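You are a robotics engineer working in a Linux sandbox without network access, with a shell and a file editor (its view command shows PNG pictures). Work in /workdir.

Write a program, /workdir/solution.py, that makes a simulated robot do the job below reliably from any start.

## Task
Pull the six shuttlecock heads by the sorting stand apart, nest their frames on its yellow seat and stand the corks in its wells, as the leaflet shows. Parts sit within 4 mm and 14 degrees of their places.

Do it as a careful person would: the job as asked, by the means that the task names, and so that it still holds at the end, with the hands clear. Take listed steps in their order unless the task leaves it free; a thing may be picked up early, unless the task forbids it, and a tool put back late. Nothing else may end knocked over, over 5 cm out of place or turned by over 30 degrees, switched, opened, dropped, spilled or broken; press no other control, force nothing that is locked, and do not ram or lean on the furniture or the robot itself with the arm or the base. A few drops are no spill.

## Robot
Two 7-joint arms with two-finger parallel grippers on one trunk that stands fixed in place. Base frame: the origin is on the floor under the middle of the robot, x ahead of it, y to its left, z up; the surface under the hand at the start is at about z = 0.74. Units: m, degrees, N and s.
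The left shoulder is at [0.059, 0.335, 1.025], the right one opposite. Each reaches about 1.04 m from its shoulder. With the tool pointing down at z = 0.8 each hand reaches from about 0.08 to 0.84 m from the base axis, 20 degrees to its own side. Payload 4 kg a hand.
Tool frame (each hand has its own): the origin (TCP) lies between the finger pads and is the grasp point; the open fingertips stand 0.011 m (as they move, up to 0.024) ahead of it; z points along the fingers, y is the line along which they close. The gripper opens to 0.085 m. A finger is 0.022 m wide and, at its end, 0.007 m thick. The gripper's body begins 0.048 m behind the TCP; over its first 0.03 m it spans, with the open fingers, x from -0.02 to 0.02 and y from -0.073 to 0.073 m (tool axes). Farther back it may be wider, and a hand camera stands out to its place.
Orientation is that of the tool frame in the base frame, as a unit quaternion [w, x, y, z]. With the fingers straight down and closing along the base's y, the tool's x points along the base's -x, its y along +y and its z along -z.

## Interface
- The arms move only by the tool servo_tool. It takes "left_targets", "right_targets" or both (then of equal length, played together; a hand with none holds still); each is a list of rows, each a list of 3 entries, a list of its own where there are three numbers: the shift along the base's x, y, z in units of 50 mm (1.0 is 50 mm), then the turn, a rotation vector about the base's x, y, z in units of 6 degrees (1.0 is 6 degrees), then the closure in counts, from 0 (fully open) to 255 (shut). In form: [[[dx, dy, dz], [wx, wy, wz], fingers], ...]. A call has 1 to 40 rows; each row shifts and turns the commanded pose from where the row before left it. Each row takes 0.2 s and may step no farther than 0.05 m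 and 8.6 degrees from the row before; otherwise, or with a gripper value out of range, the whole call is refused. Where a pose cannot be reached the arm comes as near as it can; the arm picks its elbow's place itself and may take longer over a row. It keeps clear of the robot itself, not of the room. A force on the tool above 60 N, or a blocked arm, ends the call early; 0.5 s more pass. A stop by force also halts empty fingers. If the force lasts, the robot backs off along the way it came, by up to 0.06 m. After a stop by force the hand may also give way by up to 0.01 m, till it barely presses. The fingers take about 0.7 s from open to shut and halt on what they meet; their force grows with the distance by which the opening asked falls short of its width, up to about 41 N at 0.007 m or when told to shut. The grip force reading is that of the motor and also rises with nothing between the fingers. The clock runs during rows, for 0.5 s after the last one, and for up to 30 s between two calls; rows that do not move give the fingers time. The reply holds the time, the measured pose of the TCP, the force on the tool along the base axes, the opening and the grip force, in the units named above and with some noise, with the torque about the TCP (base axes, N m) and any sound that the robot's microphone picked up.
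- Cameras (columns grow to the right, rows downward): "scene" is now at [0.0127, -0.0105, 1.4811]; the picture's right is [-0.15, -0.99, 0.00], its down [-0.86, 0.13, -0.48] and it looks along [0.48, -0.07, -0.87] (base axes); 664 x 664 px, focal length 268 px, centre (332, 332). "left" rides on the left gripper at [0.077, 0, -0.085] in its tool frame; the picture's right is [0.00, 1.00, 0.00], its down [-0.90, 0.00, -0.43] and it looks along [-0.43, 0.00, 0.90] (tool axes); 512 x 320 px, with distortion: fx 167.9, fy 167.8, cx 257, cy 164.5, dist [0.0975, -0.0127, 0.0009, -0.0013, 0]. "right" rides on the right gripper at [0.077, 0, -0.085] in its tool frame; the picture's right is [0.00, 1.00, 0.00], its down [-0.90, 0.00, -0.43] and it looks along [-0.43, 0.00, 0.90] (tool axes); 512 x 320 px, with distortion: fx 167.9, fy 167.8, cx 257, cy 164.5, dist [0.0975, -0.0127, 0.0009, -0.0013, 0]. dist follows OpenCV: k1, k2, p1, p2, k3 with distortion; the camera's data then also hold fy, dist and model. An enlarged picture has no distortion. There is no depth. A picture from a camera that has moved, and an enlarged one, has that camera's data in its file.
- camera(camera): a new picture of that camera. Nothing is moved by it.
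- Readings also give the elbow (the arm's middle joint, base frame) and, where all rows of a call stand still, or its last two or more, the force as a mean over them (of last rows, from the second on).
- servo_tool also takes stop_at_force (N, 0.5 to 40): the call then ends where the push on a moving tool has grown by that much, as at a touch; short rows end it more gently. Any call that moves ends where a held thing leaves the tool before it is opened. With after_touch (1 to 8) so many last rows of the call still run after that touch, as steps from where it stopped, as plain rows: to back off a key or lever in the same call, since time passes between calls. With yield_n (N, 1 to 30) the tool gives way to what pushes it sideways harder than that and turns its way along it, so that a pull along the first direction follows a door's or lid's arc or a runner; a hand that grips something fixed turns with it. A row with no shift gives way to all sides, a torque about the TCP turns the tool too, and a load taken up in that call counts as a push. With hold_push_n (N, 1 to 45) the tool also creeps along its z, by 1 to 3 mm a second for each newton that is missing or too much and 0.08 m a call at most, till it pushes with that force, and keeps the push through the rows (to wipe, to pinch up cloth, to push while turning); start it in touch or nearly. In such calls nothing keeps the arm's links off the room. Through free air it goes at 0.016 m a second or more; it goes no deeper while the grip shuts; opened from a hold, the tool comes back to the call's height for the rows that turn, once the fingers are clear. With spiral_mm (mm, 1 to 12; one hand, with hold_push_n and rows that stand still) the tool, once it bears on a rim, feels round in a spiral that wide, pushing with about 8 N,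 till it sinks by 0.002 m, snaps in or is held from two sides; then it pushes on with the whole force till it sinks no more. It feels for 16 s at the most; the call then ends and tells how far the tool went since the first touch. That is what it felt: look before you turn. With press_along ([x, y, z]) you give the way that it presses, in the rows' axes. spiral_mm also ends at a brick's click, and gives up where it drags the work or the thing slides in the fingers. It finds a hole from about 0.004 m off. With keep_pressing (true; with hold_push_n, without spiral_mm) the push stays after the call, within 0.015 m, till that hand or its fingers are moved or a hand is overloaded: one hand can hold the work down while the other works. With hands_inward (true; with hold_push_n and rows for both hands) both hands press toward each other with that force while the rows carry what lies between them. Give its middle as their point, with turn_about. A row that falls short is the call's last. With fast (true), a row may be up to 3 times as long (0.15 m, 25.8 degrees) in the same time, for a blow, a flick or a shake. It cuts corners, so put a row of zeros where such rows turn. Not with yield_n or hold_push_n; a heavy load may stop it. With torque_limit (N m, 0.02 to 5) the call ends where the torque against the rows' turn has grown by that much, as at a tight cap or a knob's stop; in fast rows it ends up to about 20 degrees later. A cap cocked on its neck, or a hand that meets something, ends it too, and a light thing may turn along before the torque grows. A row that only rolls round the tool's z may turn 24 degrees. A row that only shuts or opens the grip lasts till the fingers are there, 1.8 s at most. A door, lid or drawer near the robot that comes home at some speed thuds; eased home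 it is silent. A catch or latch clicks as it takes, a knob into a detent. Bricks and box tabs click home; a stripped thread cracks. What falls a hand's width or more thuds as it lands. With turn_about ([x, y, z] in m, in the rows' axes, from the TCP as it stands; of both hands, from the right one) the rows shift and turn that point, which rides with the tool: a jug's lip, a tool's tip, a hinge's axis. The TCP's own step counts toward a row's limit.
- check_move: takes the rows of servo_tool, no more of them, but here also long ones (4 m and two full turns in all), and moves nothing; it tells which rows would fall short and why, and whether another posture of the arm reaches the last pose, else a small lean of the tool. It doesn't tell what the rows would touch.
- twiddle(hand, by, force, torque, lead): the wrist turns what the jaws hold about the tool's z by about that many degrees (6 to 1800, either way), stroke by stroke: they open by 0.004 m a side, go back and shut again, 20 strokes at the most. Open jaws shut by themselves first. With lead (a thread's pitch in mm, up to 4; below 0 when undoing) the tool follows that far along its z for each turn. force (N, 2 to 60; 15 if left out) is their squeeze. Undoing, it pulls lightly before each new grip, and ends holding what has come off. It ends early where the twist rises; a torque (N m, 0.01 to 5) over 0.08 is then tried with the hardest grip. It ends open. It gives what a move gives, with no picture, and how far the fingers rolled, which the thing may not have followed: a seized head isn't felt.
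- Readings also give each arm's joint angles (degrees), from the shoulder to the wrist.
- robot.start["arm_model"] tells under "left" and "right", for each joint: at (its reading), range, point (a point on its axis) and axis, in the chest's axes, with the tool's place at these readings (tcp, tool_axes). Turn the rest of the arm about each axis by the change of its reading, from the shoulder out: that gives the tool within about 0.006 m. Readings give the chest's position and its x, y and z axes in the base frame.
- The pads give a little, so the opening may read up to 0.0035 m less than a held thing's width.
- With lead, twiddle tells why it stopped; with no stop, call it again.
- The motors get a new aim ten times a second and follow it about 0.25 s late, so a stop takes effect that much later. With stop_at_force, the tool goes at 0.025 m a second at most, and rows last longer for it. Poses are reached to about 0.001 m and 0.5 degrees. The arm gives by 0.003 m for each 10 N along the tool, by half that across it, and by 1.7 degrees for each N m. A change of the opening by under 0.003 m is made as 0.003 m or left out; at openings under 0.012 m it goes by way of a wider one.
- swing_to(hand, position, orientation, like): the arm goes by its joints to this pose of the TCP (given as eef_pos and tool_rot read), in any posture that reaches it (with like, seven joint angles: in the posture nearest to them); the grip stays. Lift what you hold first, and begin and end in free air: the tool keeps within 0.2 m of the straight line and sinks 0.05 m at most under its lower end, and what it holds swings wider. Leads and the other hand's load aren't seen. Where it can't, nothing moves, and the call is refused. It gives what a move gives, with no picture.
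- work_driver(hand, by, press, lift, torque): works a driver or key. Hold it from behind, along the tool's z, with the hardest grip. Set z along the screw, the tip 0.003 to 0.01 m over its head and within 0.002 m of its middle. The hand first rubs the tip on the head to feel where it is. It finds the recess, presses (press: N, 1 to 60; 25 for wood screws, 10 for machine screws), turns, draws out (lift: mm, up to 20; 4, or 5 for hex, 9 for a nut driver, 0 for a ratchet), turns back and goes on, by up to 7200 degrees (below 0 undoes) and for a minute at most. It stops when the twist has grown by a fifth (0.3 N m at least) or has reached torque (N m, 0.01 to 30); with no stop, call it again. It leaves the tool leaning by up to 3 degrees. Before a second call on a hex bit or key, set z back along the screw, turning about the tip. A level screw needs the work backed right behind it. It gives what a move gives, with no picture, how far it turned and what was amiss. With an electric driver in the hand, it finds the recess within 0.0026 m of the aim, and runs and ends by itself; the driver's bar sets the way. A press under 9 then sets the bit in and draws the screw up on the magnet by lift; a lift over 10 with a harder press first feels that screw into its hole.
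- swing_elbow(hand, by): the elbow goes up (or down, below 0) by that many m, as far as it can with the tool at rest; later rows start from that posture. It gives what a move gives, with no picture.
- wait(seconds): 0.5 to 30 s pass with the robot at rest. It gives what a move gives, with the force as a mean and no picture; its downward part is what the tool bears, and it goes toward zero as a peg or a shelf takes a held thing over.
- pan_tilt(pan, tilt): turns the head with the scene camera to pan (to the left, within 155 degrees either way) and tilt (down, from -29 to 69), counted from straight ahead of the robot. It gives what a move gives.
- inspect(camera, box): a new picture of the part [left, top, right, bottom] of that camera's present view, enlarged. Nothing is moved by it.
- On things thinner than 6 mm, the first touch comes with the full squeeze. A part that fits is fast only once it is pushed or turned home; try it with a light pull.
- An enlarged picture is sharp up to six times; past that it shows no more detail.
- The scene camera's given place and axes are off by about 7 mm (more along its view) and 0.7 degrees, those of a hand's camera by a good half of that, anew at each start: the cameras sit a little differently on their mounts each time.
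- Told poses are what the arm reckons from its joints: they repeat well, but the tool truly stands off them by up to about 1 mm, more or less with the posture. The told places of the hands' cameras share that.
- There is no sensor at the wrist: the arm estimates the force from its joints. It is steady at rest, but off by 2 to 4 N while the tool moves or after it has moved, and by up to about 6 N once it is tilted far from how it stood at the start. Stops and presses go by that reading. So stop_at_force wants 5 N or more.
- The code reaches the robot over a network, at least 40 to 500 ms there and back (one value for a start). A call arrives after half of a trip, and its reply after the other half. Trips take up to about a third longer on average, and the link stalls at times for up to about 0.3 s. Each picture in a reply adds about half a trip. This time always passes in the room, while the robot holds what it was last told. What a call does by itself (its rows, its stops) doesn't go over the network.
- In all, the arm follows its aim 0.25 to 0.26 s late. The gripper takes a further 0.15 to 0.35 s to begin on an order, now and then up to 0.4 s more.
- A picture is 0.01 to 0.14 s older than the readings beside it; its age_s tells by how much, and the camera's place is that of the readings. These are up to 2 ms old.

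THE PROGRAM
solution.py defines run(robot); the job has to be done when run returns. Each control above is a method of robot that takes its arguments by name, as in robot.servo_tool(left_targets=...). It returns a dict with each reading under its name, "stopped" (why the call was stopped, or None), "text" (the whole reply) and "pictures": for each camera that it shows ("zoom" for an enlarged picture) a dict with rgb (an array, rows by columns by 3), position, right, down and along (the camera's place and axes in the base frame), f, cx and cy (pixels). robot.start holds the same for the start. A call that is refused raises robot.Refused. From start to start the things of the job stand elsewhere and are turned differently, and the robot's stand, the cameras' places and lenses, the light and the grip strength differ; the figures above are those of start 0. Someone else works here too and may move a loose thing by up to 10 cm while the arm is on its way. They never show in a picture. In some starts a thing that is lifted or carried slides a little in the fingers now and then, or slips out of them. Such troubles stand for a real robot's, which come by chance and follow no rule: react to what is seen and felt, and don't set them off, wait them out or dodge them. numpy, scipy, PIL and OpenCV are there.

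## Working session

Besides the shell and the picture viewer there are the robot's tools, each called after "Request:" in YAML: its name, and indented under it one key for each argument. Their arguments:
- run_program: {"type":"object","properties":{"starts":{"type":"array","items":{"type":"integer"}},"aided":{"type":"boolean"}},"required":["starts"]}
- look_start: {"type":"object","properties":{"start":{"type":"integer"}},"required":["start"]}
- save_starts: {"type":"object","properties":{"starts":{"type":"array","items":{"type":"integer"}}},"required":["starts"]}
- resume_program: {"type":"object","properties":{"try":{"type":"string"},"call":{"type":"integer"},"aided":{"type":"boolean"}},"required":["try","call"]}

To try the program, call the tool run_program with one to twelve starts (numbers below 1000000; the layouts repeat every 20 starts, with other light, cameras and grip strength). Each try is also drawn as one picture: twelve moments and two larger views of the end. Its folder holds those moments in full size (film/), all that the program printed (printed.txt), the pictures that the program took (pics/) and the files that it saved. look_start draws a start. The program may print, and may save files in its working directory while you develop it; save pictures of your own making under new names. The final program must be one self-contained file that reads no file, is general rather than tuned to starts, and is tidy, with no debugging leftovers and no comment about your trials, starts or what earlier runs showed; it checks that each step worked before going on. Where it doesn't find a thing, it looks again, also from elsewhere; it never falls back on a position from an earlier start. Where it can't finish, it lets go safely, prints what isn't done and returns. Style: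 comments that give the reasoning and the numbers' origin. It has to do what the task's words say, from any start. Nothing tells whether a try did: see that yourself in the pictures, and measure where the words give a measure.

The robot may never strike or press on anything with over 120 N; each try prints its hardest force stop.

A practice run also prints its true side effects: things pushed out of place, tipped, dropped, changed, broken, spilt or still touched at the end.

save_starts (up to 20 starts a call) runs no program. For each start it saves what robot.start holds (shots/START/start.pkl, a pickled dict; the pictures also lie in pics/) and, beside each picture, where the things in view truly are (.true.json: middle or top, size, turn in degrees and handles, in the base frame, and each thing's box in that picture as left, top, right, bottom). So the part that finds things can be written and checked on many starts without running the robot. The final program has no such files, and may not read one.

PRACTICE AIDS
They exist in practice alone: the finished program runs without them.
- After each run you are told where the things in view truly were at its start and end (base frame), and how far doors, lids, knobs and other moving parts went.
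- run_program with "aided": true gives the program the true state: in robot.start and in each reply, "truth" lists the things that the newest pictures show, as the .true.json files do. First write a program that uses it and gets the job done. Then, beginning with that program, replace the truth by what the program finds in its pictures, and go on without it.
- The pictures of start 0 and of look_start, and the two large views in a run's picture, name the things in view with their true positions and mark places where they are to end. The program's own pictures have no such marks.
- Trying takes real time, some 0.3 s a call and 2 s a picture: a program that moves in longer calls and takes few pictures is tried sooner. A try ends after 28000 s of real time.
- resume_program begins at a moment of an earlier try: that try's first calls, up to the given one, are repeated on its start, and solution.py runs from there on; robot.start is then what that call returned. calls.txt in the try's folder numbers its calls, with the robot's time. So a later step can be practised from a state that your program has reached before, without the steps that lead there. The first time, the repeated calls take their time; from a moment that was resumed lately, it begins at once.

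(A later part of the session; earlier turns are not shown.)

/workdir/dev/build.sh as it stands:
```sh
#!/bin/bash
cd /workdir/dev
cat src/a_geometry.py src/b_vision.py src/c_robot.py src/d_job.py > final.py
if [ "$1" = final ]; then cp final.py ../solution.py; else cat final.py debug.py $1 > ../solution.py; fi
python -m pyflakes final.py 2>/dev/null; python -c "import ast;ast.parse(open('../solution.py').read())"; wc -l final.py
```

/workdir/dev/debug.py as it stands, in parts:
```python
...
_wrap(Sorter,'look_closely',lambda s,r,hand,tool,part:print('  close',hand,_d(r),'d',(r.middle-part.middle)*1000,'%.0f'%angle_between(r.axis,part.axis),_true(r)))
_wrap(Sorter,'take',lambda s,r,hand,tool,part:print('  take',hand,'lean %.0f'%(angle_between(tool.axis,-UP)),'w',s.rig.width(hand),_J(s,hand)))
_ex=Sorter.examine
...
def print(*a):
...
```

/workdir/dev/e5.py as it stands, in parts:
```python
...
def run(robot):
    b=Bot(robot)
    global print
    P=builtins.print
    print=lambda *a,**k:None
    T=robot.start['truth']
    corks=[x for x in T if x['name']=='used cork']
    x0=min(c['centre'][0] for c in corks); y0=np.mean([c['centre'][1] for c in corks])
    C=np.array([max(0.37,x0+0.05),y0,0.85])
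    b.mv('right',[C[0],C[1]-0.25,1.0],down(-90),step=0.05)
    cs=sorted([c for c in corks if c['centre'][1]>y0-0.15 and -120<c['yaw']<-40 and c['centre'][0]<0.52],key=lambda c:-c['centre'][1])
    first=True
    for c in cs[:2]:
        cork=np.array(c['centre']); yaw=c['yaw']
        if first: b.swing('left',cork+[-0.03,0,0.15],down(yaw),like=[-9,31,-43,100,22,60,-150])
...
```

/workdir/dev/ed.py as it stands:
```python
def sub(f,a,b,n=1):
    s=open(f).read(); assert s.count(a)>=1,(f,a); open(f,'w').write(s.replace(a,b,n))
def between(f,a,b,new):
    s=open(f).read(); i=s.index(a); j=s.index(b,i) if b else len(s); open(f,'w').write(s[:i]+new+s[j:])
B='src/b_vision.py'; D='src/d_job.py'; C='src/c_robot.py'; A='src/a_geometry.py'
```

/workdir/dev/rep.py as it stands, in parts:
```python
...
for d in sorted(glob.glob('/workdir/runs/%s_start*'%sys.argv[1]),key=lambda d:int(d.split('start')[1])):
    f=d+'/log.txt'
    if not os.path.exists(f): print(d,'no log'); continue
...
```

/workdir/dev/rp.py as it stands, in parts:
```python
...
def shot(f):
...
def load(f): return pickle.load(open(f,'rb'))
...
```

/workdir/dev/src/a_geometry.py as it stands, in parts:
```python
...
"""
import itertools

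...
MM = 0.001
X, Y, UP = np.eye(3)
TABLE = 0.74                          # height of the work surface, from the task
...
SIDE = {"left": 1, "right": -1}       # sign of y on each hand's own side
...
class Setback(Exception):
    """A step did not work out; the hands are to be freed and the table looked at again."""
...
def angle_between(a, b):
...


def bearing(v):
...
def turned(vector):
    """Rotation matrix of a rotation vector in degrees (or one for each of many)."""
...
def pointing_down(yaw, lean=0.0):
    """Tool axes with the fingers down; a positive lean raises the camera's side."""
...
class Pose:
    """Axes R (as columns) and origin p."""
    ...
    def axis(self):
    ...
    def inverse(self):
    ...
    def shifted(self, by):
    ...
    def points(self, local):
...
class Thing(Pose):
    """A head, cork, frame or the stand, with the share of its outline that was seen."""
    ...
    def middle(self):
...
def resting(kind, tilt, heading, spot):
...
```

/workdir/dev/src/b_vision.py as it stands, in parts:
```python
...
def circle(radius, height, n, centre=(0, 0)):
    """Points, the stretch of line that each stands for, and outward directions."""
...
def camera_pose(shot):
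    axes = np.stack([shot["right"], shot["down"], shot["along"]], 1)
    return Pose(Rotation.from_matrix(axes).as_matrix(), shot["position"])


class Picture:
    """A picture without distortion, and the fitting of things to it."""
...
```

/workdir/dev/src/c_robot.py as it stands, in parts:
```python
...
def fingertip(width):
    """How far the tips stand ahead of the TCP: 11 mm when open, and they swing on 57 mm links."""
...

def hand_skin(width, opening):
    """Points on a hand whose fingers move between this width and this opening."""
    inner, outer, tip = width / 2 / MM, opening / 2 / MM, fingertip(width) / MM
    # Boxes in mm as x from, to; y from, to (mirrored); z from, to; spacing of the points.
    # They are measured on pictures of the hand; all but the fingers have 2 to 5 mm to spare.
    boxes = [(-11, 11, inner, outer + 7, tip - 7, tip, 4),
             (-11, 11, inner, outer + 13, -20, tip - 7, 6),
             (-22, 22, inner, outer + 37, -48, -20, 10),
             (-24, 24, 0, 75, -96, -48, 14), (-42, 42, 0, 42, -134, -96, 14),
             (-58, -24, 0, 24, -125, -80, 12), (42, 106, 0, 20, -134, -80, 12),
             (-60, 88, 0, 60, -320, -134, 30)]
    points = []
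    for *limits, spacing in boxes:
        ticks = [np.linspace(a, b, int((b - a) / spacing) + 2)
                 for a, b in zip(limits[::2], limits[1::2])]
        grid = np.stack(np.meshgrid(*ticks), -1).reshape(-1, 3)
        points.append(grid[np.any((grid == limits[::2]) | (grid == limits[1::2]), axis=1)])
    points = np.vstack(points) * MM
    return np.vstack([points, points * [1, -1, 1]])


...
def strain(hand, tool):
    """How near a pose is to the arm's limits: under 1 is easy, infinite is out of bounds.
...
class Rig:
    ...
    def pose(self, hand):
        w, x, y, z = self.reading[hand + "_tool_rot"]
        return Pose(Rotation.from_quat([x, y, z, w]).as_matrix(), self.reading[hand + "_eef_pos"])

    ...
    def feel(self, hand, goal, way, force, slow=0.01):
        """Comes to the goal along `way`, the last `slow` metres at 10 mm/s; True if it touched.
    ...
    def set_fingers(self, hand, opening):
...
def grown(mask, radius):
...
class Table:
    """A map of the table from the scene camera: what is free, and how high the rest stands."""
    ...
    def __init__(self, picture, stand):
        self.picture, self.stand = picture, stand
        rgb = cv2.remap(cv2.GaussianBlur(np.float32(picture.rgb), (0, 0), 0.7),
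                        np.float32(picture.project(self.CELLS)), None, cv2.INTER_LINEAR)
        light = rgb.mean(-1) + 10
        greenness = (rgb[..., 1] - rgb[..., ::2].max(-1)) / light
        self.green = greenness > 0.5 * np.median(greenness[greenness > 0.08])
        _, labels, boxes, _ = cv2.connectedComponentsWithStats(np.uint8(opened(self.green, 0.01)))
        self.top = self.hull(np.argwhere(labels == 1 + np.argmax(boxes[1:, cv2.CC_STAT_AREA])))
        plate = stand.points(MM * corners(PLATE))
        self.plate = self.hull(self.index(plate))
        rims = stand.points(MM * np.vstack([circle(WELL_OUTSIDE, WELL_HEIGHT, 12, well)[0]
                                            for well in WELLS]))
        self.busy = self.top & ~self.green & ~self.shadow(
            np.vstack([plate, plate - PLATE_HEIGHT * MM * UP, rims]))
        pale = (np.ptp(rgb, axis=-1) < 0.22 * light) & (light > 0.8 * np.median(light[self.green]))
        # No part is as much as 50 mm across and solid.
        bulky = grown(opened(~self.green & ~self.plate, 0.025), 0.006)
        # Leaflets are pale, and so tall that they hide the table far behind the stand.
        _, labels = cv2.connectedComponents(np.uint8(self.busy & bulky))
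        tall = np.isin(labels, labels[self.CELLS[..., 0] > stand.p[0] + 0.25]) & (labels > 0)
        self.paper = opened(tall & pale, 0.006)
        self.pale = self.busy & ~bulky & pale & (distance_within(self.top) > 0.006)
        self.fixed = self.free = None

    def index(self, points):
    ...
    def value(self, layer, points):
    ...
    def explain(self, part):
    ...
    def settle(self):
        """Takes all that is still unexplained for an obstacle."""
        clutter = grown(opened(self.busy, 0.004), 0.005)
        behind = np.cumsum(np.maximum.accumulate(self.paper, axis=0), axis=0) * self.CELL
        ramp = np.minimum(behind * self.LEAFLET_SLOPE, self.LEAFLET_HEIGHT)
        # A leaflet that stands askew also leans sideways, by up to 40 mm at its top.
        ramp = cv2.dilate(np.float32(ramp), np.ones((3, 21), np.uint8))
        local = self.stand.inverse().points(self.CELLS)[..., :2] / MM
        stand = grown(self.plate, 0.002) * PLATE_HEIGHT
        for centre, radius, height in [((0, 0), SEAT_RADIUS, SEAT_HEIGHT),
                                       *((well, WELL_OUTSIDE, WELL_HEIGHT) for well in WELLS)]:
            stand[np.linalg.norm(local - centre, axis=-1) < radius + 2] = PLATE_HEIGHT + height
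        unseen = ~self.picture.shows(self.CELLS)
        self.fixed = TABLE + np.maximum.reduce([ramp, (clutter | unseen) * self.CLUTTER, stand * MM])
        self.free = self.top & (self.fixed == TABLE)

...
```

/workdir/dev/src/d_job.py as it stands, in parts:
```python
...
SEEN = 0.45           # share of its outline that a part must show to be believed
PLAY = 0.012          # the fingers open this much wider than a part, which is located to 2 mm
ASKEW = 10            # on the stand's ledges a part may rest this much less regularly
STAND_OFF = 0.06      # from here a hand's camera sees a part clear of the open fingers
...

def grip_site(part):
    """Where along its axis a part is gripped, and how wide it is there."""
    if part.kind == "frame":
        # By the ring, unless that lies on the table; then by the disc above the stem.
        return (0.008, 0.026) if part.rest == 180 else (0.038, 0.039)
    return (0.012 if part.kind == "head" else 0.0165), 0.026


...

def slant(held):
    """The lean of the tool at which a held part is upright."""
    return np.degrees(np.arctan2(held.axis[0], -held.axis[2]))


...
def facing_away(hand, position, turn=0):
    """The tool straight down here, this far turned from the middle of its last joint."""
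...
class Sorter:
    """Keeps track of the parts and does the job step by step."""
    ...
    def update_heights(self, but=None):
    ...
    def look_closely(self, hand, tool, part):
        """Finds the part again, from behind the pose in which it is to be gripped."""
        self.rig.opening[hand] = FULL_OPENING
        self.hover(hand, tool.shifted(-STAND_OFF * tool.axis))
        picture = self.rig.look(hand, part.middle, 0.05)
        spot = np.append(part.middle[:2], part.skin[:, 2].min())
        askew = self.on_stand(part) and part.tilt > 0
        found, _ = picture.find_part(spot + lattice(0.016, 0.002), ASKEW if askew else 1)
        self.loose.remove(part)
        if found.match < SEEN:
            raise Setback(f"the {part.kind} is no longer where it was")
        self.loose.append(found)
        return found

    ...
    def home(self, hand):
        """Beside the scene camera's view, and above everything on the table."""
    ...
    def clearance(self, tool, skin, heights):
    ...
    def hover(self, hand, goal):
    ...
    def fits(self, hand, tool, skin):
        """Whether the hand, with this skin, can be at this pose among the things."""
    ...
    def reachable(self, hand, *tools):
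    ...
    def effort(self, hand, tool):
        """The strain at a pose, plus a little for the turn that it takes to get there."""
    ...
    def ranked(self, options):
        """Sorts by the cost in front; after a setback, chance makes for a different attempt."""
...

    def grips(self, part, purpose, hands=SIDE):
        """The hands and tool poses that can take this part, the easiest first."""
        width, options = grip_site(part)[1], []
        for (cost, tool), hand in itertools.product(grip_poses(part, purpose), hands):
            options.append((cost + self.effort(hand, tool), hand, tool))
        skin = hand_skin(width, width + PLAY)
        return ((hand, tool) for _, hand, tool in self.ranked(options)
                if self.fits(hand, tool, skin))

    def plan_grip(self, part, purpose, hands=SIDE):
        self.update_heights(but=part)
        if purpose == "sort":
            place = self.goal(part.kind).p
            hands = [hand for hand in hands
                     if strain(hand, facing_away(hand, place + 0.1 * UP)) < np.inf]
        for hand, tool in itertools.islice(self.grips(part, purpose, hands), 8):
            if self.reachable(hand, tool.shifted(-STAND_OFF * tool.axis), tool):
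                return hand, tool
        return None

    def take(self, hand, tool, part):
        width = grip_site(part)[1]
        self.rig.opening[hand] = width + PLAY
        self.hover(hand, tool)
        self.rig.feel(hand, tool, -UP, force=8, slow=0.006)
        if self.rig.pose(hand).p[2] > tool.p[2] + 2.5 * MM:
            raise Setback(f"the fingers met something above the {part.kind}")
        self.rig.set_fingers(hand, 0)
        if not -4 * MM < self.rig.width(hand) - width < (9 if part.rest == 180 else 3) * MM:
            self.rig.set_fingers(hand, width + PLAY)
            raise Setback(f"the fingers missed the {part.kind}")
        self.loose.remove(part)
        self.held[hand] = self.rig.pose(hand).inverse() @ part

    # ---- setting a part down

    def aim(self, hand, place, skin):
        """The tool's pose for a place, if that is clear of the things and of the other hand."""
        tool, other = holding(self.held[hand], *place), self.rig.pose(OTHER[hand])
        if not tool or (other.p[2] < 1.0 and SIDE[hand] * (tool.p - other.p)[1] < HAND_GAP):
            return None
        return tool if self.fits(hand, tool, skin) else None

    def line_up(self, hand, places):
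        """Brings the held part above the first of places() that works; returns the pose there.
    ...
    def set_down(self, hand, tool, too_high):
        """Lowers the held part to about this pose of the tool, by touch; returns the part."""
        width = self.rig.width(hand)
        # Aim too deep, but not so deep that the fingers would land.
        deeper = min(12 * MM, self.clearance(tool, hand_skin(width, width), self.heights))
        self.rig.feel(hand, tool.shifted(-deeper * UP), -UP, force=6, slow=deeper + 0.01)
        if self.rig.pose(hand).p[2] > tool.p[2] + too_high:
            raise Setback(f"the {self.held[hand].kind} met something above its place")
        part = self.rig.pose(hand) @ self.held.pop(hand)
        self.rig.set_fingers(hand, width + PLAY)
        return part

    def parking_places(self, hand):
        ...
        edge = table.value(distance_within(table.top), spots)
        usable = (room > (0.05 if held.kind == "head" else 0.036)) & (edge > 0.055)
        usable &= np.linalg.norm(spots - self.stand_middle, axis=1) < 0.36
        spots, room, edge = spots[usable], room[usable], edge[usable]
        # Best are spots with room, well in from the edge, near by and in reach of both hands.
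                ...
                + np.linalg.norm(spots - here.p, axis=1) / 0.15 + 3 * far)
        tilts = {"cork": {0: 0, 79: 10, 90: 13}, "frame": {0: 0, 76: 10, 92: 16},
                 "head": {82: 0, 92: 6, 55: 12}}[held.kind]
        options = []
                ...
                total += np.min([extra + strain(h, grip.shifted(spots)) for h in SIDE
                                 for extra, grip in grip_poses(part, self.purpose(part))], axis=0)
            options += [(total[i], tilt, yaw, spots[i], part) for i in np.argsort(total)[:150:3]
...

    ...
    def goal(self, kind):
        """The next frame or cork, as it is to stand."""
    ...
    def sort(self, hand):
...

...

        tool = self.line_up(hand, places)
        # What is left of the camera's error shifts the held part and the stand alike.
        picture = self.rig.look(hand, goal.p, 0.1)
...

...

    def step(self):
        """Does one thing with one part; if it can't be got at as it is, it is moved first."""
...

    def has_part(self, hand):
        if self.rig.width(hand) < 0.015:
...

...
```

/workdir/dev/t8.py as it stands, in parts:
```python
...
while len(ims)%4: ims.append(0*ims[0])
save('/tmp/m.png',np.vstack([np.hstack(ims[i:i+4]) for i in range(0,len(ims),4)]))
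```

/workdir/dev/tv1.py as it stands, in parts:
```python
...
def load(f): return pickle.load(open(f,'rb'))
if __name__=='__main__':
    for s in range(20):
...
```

```bash
cd /workdir/dev && python - <<'EOF'
exec(open('ed.py').read())
between(D,'def grip_site(part):','def slant(held):','''# A place to grip: how far along the part's axis it is, and how wide the part is there.
CORK_SITE, HEAD_SITE, HEAD_RING_SITE = (0.0165, 0.026), (0.012, 0.026), (0.056, 0.039)
RING_SITE, DISC_SITE = (0.038, 0.039), (0.008, 0.026)


def grip_poses(part, purpose):
    """Each way to take a part for this purpose: a cost, the tool's pose and the width gripped.

    The fingers always close across the part's axis. Styles are given as (flip, lean): unflipped,
    the camera is on the side of the part's foot, and a positive lean brings the hand toward its
    top. Shorter bites (how far the tips pass the site) and a roll about the part's axis serve to
    get past whatever is beside it.
    """
    sites, bites = [{"head": HEAD_SITE, "cork": CORK_SITE, "frame": RING_SITE}[part.kind]], (5.5, 2.5)
    if part.kind == "frame" and part.rest == 180:       # its ring lies on the table
        sites = [DISC_SITE]
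    if purpose == "pull":
        # The frame's side stays free for the other hand.
        styles, bites = [(0, 0), (0, 10), (0, -10), (0, -20)], (8, 5.5, 3)
    elif purpose == "turn":
        # The turn is shared between taking and setting down, so the hand never comes near
        # lying flat. What stands on its head is laid on its side first.
        by = part.tilt - (90 if part.rest == 180 else 0)
        styles = [(0, 0.56 * by), (180, -0.44 * by), (0, 0.65 * by), (180, -0.38 * by),
                  (180, -0.52 * by)]
    elif purpose == "move":
        styles = [(flip, lean) for lean in (0, 20, -20, 35, -35) for flip in (0, 180)]
        if part.kind == "head" and part.rest == 82:
            sites.append(HEAD_RING_SITE)
    else:
        styles = [(0, 0)]
        if part.kind == "cork":
            bites = (0.5,)              # the tips then stay 4 mm above a well's rim
    if part.rest % 180:
        aspects = [(bearing(part.axis), roll) for roll in (0, 10, -10, 20, -20, 30, -30)]
    else:
        aspects = [(heading, 0) for heading in range(0, 360, 15)]
    for (rank, (flip, lean)), (heading, roll) in itertools.product(enumerate(styles), aspects):
        R = turned(roll * part.axis) @ pointing_down(heading + flip, lean)
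        for (station, width), bite in itertools.product(sites, bites):
            tcp = part.p + station * part.axis + (bite * MM - fingertip(width)) * R[:, 2]
            yield 0.3 * rank + 0.6 * (bites[0] - bite) + abs(roll) / 6, Pose(R, tcp), width


''')
between(D,'    def grips(self, part','    # ---- setting a part down','''    def grips(self, part, purpose, hands=SIDE):
        """The hand, tool pose and width of each grip that can take this part, the easiest first."""
        options = [(cost + self.effort(hand, tool), hand, tool, width)
                   for cost, tool, width in grip_poses(part, purpose) for hand in hands]
        return ((hand, tool, width) for _, hand, tool, width in self.ranked(options)
                if self.fits(hand, tool, hand_skin(width, width + PLAY)))

    def plan_grip(self, part, purpose, hands=SIDE):
        self.update_heights(but=part)
        if purpose == "sort":
            above = self.goal(part.kind).p + 0.1 * UP
            hands = [hand for hand in hands if strain(hand, facing_away(hand, above)) < np.inf]
        for hand, tool, width in itertools.islice(self.grips(part, purpose, hands), 12):
            if self.reachable(hand, tool.shifted(-STAND_OFF * tool.axis), tool):
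                return hand, tool, width
        return None

    def take(self, hand, tool, width, part):
        self.rig.opening[hand] = width + PLAY
        self.hover(hand, tool)
        self.rig.feel(hand, tool, -UP, force=8, slow=0.006)
        if self.rig.pose(hand).p[2] > tool.p[2] + 2.5 * MM:
            raise Setback(f"the fingers met something above the {part.kind}")
        self.rig.set_fingers(hand, 0)
        if not -4 * MM < self.rig.width(hand) - width < (9 if part.rest == 180 else 3) * MM:
            self.rig.set_fingers(hand, width + PLAY)
            raise Setback(f"the fingers missed the {part.kind}")
        self.loose.remove(part)
        self.held[hand] = self.rig.pose(hand).inverse() @ part

''')
sub(D,'''                                 for extra, grip in grip_poses(part, self.purpose(part))], axis=0)''','''                                 for extra, grip, _ in grip_poses(part, self.purpose(part))
                                 if extra < 1.3], axis=0)''')
sub(D,'{0: 0, 79: 10, 90: 13}','{0: 0, 79: 10, 92: 16}')
sub(D,'''        deeper = min(12 * MM, self.clearance(tool, hand_skin(width, width), self.heights))''','''        deeper = np.clip(self.clearance(tool, hand_skin(width, width), self.heights), 0, 12 * MM)''')
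sub(D,'''        tool = self.line_up(hand, places)
        # What''','''        # The fingertips come down right beside the top frame's ring, which is no wider than theirs.
        self.update_heights(but=self.nested[-1] if goal.kind == "frame" and self.nested else None)
        tool = self.line_up(hand, places)
        self.update_heights()
        # What''')
sub(D,'PLAY = 0.012          # the fingers open this much wider than a part, which is located to 2 mm','PLAY = 0.01           # the fingers open this much wider than a part, which is located to 2 mm')
between(D,'    def step(self):','    def has_part(','''    def tasks(self):
        """What is worth doing now. If a part can't be got at, it is moved, or else its neighbours."""
        due = self.due()
        yield from ((part, self.purpose(part)) for part in due)
        yield from ((part, "move") for part in due)
        yield from ((other, "move") for other in self.loose for part in due
                    if 0 < np.linalg.norm(other.middle - part.middle) < 0.09)

    def step(self):
        """Does one thing with one part."""
        for part, purpose in self.tasks():
            plan = self.plan_grip(part, purpose)
            if plan:
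                break
        else:
            raise Setback(f"no hand can get at the {self.due()[0].kind}")
        hand, tool, _ = plan
        seen = self.look_closely(hand, tool, part)
        if seen.kind != part.kind or angle_between(seen.axis, part.axis) > 30:
            return
        plan = self.plan_grip(seen, purpose, hands=[hand])
        if not plan:
            raise Setback(f"there is no room to grip the {seen.kind}")
        self.take(*plan, seen)
        {"pull": self.pull_apart, "sort": self.sort}.get(purpose, self.park)(hand)

''')
sub(D,'''        self.hover(hand, tool.shifted(-STAND_OFF * tool.axis))''','''        self.hover(hand, tool.shifted(-STAND_OFF * tool.axis))''')
sub(C,'''def hand_skin(width, opening):''','''@functools.lru_cache(maxsize=16)
def hand_skin(width, opening):''')
sub(A,'import itertools','import functools\nimport itertools')
between(C,'        self.fixed = TABLE + np.maximum.reduce','        self.free = ','''        clutter &= ~grown(behind > 0, 0.012)
        self.fixed = TABLE + np.maximum.reduce([ramp, (clutter | unseen) * self.CLUTTER, stand * MM])
''')
sub(C,"        self.free = self.top & (self.fixed == TABLE)","        self.free = self.top & (self.fixed == TABLE)")
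sub('debug.py',"lambda s,r,hand,tool,part:print('  take',hand,'lean %.0f'%(angle_between(tool.axis,-UP)),","lambda s,r,hand,tool,width,part:print('  take',hand,'lean %.0f roll %.0f'%(angle_between(tool.axis,-UP),np.degrees(np.arcsin(tool.R[2,1]))),")
EOF
./build.sh; cat > tp.py <<'EOF'
exec(open('rp.py').read())
import re
from numpy import array
class Bot:
    Refused=RuntimeError
    def __init__(s,n): s.start=load(f'../shots/{n}/start.pkl')
def setup(run,n):
    d=f'../runs/{run}_start{n}'; l=open(d+'/log.txt').readline()
    s=Sorter(Bot(n)); m=re.match(r't\d+ stand \[(.*?)\] (\S+) (\{.*)',l)
    s.stand=Thing('stand',turned(float(m[2])*UP),np.array(m[1].split(),float)/1000)
    s.rig.correction={k:Pose(Rotation.from_rotvec(v[1]/1000).as_matrix(),v[0]/1000) for k,v in eval(m[3]).items()}
    zs=sorted(glob.glob(d+'/pics/*_zoom.json')); f=[z for z in zs if abs(json.load(open(z))['position'][2]-1.48)<0.05][0][:-5]
    s.table=Table(Picture(shot(f),s.rig.correction['scene']),s.stand)
    T=json.load(open(f'/workdir/shots/{n}/pics/000_scene.true.json'))['things']
    for c in T:
        if c['name']=='used cork':
            h=resting('head',82,c['yaw'],np.array([0,0,TABLE])); s.loose.append(h.shifted((c['centre']-h.points([0,0,0.0115]))*[1,1,0]))
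    for p in s.loose: s.table.explain(p)
    s.table.settle(); s.update_heights()
    for h in SIDE:
        p=s.home(h); s.rig.reading[h+'_eef_pos']=p.p; x,y,z,w=Rotation.from_matrix(p.R).as_quat(); s.rig.reading[h+'_tool_rot']=[w,x,y,z]
    return s
def best(s,part,purpose):
    s.update_heights(but=part); g=next(s.grips(part,purpose),None)
    if not g: return None
    hand,tool,w=g; held=tool.inverse()@part
    return '%s slant%.0f roll%.0f w%.0f bite%.1f'%(hand[0],slant(held),np.degrees(np.arcsin(tool.R[2,1])),w*1000,1000*(fingertip(w)-held.points([0,0,0.012 if w<0.03 else 0.056])[2]))
if __name__=='__main__':
  ims=[]
  for n in (1,2,3,4,5,6):
    s=setup('015',n); t=time.time(); print(n,[best(s,p,'pull') or ('MOVE',best(s,p,'move')) for p in s.loose],'%.1f'%(time.time()-t))
    im=cv2.applyColorMap(np.uint8(np.clip((s.heights-TABLE)/0.12,0,1)**0.6*255),cv2.COLORMAP_JET)[::-1,::-1][110:420,130:620].copy(); ims.append(im)
    rng=np.random.default_rng(n); base=list(s.loose); res={'pull':0,'move':0,'none':0}
    for k in range(120):
        i=rng.integers(6); a=rng.uniform(0,6.28); spot=np.append(base[i].middle[:2]+rng.uniform(0.03,0.1)*np.array([np.cos(a),np.sin(a)]),TABLE)
        p=resting('head',82,rng.uniform(0,360),spot); s.loose=base[:i]+base[i+1:]; s.update_heights()
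        if (s.table.value(s.heights,p.skin)>TABLE).any() or not s.table.value(s.table.top,p.skin).all(): continue
        s.loose.append(p); r='pull' if best(s,p,'pull') else 'move' if best(s,p,'move') else 'none'; res[r]+=1
        if r!='pull':
            for c in s.table.index(p.skin): cv2.circle(im,(int(749-c[1]-130),int(449-c[0]-110)),0,(255,255,255) if r=='none' else (255,0,255))
    print('   ',res)
  cv2.imwrite('/tmp/m.png',np.vstack([np.hstack(ims[:3]),np.hstack(ims[3:])]))
EOF
time python tp.py
```

```text
1555 final.py
1 ['l slant-72 roll0 w26 bite8.0', 'l slant-82 roll0 w26 bite3.0', 'r slant-82 roll0 w26 bite8.0', 'r slant-92 roll0 w26 bite8.0', 'l slant-82 roll0 w26 bite8.0', 'r slant-82 roll0 w26 bite3.0'] 0.4
    {'pull': 90, 'move': 2, 'none': 0}
2 ['l slant-82 roll0 w26 bite8.0', 'l slant-82 roll0 w26 bite8.0', 'r slant-82 roll0 w26 bite8.0', 'r slant-82 roll0 w26 bite8.0', 'l slant-72 roll0 w26 bite8.0', 'r slant-72 roll0 w26 bite8.0'] 0.4
    {'pull': 83, 'move': 3, 'none': 0}
3 ['r slant-82 roll0 w26 bite3.0', 'l slant-72 roll0 w26 bite8.0', 'r slant-82 roll0 w26 bite8.0', 'r slant-82 roll0 w26 bite8.0', 'l slant-82 roll0 w26 bite8.0', 'r slant-72 roll0 w26 bite8.0'] 0.4
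    {'pull': 86, 'move': 4, 'none': 0}
4 ['l slant-72 roll0 w26 bite8.0', 'l slant-102 roll0 w26 bite8.0', 'r slant-82 roll0 w26 bite8.0', 'r slant-82 roll10 w26 bite3.0', 'l slant-82 roll0 w26 bite8.0', 'r slant-82 roll0 w26 bite8.0'] 0.4
    {'pull': 65, 'move': 4, 'none': 0}
5 ['l slant-82 roll0 w26 bite8.0', 'l slant-82 roll0 w26 bite8.0', 'r slant-82 roll0 w26 bite8.0', 'r slant-82 roll0 w26 bite8.0', 'r slant-72 roll0 w26 bite8.0', 'r slant-82 roll0 w26 bite8.0'] 0.4
    {'pull': 87, 'move': 2, 'none': 0}
6 ['r slant-82 roll0 w26 bite8.0', 'r slant-82 roll0 w26 bite8.0', 'r slant-82 roll0 w26 bite8.0', 'l slant-82 roll0 w26 bite8.0', 'l slant-72 roll0 w26 bite8.0', 'l slant-102 roll0 w26 bite8.0'] 0.4
    {'pull': 82, 'move': 4, 'none': 0}
real	1m2.004s
user	1m1.392s
sys	0m0.189s
```

View /tmp/m.png

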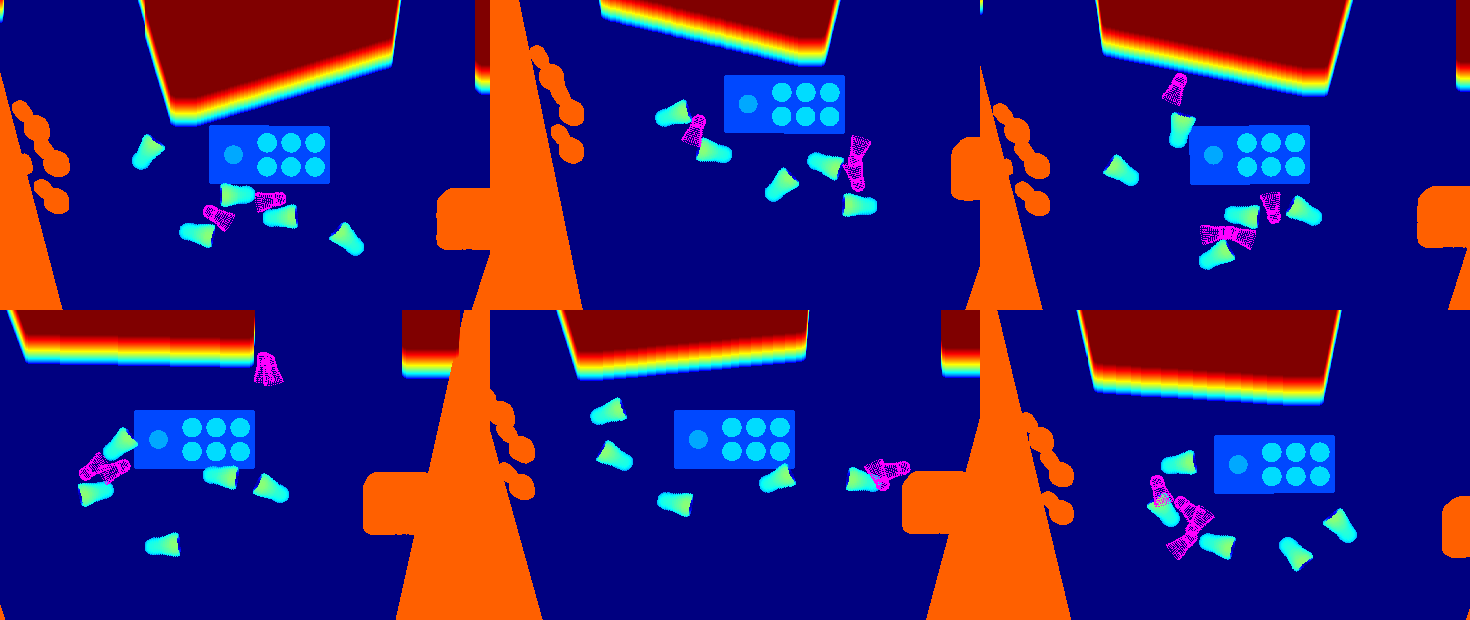

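```bash
cd /workdir/dev && ls -la . src && cat build.sh && wc -l src/* ../solution.py
```

```text
.:
total 7392
drwxr-xr-x 3 agent agent    4096 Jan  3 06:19 .
drwxr-xr-x 7 agent agent    4096 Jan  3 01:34 ..
-rwxr-xr-x 1 agent agent     331 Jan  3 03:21 build.sh
-rw-r--r-- 1 agent agent    2214 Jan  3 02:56 cal1.py
-rw-r--r-- 1 agent agent    1773 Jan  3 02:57 cal2.py
-rw-r--r-- 1 agent agent    1355 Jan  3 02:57 cal3.py
-rw-r--r-- 1 agent agent    1729 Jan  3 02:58 cal4.py
-rw-r--r-- 1 agent agent    5875 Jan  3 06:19 debug.py
-rw-r--r-- 1 agent agent    1100 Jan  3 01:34 e1.py
-rw-r--r-- 1 agent agent    1491 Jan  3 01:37 e2.py
-rw-r--r-- 1 agent agent    1356 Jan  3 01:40 e3.py
-rw-r--r-- 1 agent agent    3562 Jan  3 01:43 e4.py
-rw-r--r-- 1 agent agent    2519 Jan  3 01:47 e5.py
-rw-r--r-- 1 agent agent    2600 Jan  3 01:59 e6.py
-rw-r--r-- 1 agent agent     582 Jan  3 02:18 e7.py
-rw-r--r-- 1 agent agent    1755 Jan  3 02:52 e8.py
-rw-r--r-- 1 agent agent     315 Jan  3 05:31 ed.py
-rw-r--r-- 1 agent agent   76443 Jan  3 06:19 final.py
-rw-r--r-- 1 agent agent    4124 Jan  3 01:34 lib0.py
-rw-r--r-- 1 agent agent 3062989 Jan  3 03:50 m.png
-rw-r--r-- 1 agent agent  743898 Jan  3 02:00 m2.png
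-rw-r--r-- 1 agent agent     595 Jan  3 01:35 mont.py
-rw-r--r-- 1 agent agent     600 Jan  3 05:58 rep.py
-rw-r--r-- 1 agent agent    1156 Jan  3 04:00 rp.py
-rw-r--r-- 1 agent agent 3513664 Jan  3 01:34 sheet.png
-rw-r--r-- 1 agent agent     856 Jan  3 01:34 sheet.py
drwxr-xr-x 2 agent agent    4096 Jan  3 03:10 src
-rw-r--r-- 1 agent agent    1257 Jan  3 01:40 t1.py
-rw-r--r-- 1 agent agent     931 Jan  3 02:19 t2.py
-rw-r--r-- 1 agent agent    1749 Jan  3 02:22 t3.py
-rw-r--r-- 1 agent agent     378 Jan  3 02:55 t4.py
-rw-r--r-- 1 agent agent     357 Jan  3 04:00 t5.py
-rw-r--r-- 1 agent agent    1137 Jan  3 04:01 t6.py
-rw-r--r-- 1 agent agent     880 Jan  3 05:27 t7.py
-rw-r--r-- 1 agent agent     468 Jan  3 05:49 t8.py
-rw-r--r-- 1 agent agent     488 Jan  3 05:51 t9.py
-rw-r--r-- 1 agent agent     832 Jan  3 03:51 tk.py
-rw-r--r-- 1 agent agent    2770 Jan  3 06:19 tp.py
-rw-r--r-- 1 agent agent    1191 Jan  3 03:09 tv1.py
-rw-r--r-- 1 agent agent     525 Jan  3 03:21 tv2.py
-rw-r--r-- 1 agent agent    9818 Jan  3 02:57 vis.py

src:
total 88
drwxr-xr-x 2 agent agent  4096 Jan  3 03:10 .
drwxr-xr-x 3 agent agent  4096 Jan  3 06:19 ..
-rw-r--r-- 1 agent agent  6450 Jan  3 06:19 a_geometry.py
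-rw-r--r-- 1 agent agent 18594 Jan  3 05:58 b_vision.py
-rw-r--r-- 1 agent agent 15958 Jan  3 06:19 c_robot.py
-rw-r--r-- 1 agent agent 35441 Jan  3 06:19 d_job.py
#!/bin/bash
cd /workdir/dev
cat src/a_geometry.py src/b_vision.py src/c_robot.py src/d_job.py > final.py
if [ "$1" = final ]; then cp final.py ../solution.py; else cat final.py debug.py $1 > ../solution.py; fi
python -m pyflakes final.py 2>/dev/null; python -c "import ast;ast.parse(open('../solution.py').read())"; wc -l final.py
   180 src/a_geometry.py
   346 src/b_vision.py
   314 src/c_robot.py
   715 src/d_job.py
  1648 ../solution.py
  3203 total
```

```bash
cd /workdir/dev && cat src/a_geometry.py
```

```text
"""Pulls six shuttlecock heads apart and sorts their parts on the stand, in the leaflet's order.

1. Each head: one hand lifts it by the cork, the other pulls the frame off. Both parts are
   stood upright on free table.
2. The frames are nested, stem down, on the yellow seat.
3. The corks are stood, dome down, in the wells: back row first, then front row.

The next step is always chosen from a fresh look at the table, so a part that was moved or has
slipped is simply found again. Things are located by fitting their outlines to the pictures.
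Units are metres and degrees, except where a comment says mm.
"""
import functools
import itertools

import cv2
import numpy as np
from scipy.optimize import least_squares
from scipy.spatial.transform import Rotation

MM = 0.001
X, Y, UP = np.eye(3)
TABLE = 0.74                          # height of the work surface, from the task
COUNT = 6
SIDE = {"left": 1, "right": -1}       # sign of y on each hand's own side
OTHER = {"left": "right", "right": "left"}


class Setback(Exception):
    """A step did not work out; the hands are to be freed and the table looked at again."""


# --------------------------------------------------------------------------------- geometry

def unit(v):
    v = np.asarray(v, float)
    return v / np.maximum(np.linalg.norm(v, axis=-1, keepdims=True), 1e-12)


def dot(a, b):
    return np.einsum("...i,...i->...", a, b)


def wrap(angle):
    return (angle + 180) % 360 - 180


def angle_between(a, b):
    return np.degrees(np.arccos(np.clip(dot(unit(a), unit(b)), -1, 1)))


def bearing(v):
    return np.degrees(np.arctan2(v[1], v[0]))


def turned(vector):
    """Rotation matrix of a rotation vector in degrees (or one for each of many)."""
    return Rotation.from_rotvec(np.radians(vector)).as_matrix()


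def shortest_turn(a, b):
    """Rotation vector, in degrees, that takes direction a to direction b."""
    return unit(np.cross(a, b)) * angle_between(a, b)


def pointing_down(yaw, lean=0.0):
    """Tool axes with the fingers down; a positive lean raises the camera's side."""
    return turned(yaw * UP) @ np.diag([-1.0, 1, -1]) @ turned(lean * Y)


def lattice(radius, step, first=X, second=Y):
    """Offsets on a square lattice within a disc."""
    ticks = step * np.arange(-(radius // step), radius // step + 1)
    return np.array([a * first + b * second for a in ticks for b in ticks
                     if np.hypot(a, b) <= radius])


class Pose:
    """Axes R (as columns) and origin p."""

    def __init__(self, R, p):
        self.R, self.p = np.asarray(R, float), np.asarray(p, float)

    @property
    def axis(self):
        return self.R[:, 2]

    def __matmul__(self, other):
        return other.at(self.R @ other.R, self.R @ other.p + self.p)

    def at(self, R, p):
        return Pose(R, p)

    def inverse(self):
        return Pose(self.R.T, -self.R.T @ self.p)

    def shifted(self, by):
        return self.at(self.R, self.p + by)

    def raised_to(self, z):
        return self.shifted(max(z - self.p[2], 0) * UP)

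    def points(self, local):
        return np.asarray(local) @ self.R.T + self.p


# ------------------------------------------------------------------------------------ shapes
# Sizes in mm, measured on close-ups from the hand cameras. A part's origin is its foot (the tip
# of the dome or of the stem), and its z runs from there along its axis.

CORK_RADIUS, CORK_HEIGHT, DOME_CENTRE = 13.1, 23.0, 11.8
BAND_MIDDLE, BAND_WIDTH, TOP_RADIUS, HOLE_RADIUS = 20.3, 4.4, 11.2, 6.0
RING_RADIUS, RING_MIDDLE, RING_HEIGHT, RING_WALL = 19.05, 38.0, 4.0, 1.2
RIB_FROM, RIB_TO, RIB_WIDTH = (11.7, 6.0), (18.1, 36.0), 1.3       # ends as (radius, height)
DISC_RADIUS, DISC_MIDDLE, DISC_HEIGHT = 12.3, 6.6, 1.4
FRAME_FOOT_IN_HEAD = 18.0

# The stand's origin is the middle of the seat on the plate's top; its labels face -x.
PLATE_HEIGHT, PLATE = 8.0, (-55.7, 55.7, -190.0, 45.2)             # x from, to; y from, to
LABELS = ((-48.7, -37.3, -25.2, 25.2), (-54.5, -44.4, -140.6, -90.1))
SEAT_RADIUS, SEAT_HEIGHT = 16.8, 7.6
WELL_OUTSIDE, WELL_INSIDE, WELL_HEIGHT = 17.5, 13.9, 12.0
WELLS = [(x, y) for x in (24.0, -24.0) for y in (-67.2, -115.2, -163.2)]      # back row first
FIRST_FRAME_FOOT, NEST_PITCH = 3.0, 10.0

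# Profiles as (radius, height), for resting heights and for keeping clear of the parts.
CORK_PROFILE = [(CORK_RADIUS * np.sin(a), max(DOME_CENTRE - CORK_RADIUS * np.cos(a), 0))
                for a in np.radians(range(0, 91, 15))]
CORK_PROFILE += [(13.1, 15), (13.1, 19), (13.1, 23), (9, 23), (4, 23)]
FRAME_PROFILE = [(5.5, 0)] + [(12.3 + 0.23 * (h - 5), h) for h in range(5, 37, 4)]
FRAME_PROFILE += [(19.5, 36), (19.5, 40)]
PROFILE = {"cork": CORK_PROFILE, "frame": FRAME_PROFILE,
           "head": CORK_PROFILE + [(r, h + FRAME_FOOT_IN_HEAD) for r, h in FRAME_PROFILE]}
SKIN = {kind: MM * np.array([(r * np.cos(a), r * np.sin(a), h) for r, h in profile
                             for a in np.radians(range(0, 360, 12))])
        for kind, profile in PROFILE.items()}

# Tilts from upright in which the parts can rest on a level surface.
RESTS = {"head": (82, 180), "cork": (0, 38, 79, 90, 180), "frame": (0, 76, 180)}


class Thing(Pose):
    """A head, cork, frame or the stand, with the share of its outline that was seen."""

    def __init__(self, kind, R, p, match=0.0):
        super().__init__(R, p)
        self.kind, self.match = kind, match

    def at(self, R, p):
        return Thing(self.kind, R, p, self.match)

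    @property
    def tilt(self):
        return angle_between(self.axis, UP)

    @property
    def rest(self):
        return min(RESTS[self.kind], key=lambda tilt: abs(tilt - self.tilt))

    @property
    def middle(self):
        return self.p + self.axis * (SKIN[self.kind][-1, 2] / 2 if self.kind in SKIN else 0)

    @property
    def skin(self):
        return self.points(SKIN[self.kind])

    def overlaps(self, other):
        """Whether the two could not both be there: no part is thinner than 20 mm near its middle."""
        return np.linalg.norm(self.middle - other.middle) < 0.02

    def drop_to(self, spot):
        """The shift that puts the middle above this spot and the lowest point at its height."""
        return spot - np.append(self.middle[:2], self.skin[:, 2].min())


def resting(kind, tilt, heading, spot):
    part = Thing(kind, turned(heading * UP) @ turned(tilt * Y), np.zeros(3))
    return part.shifted(part.drop_to(spot))
```

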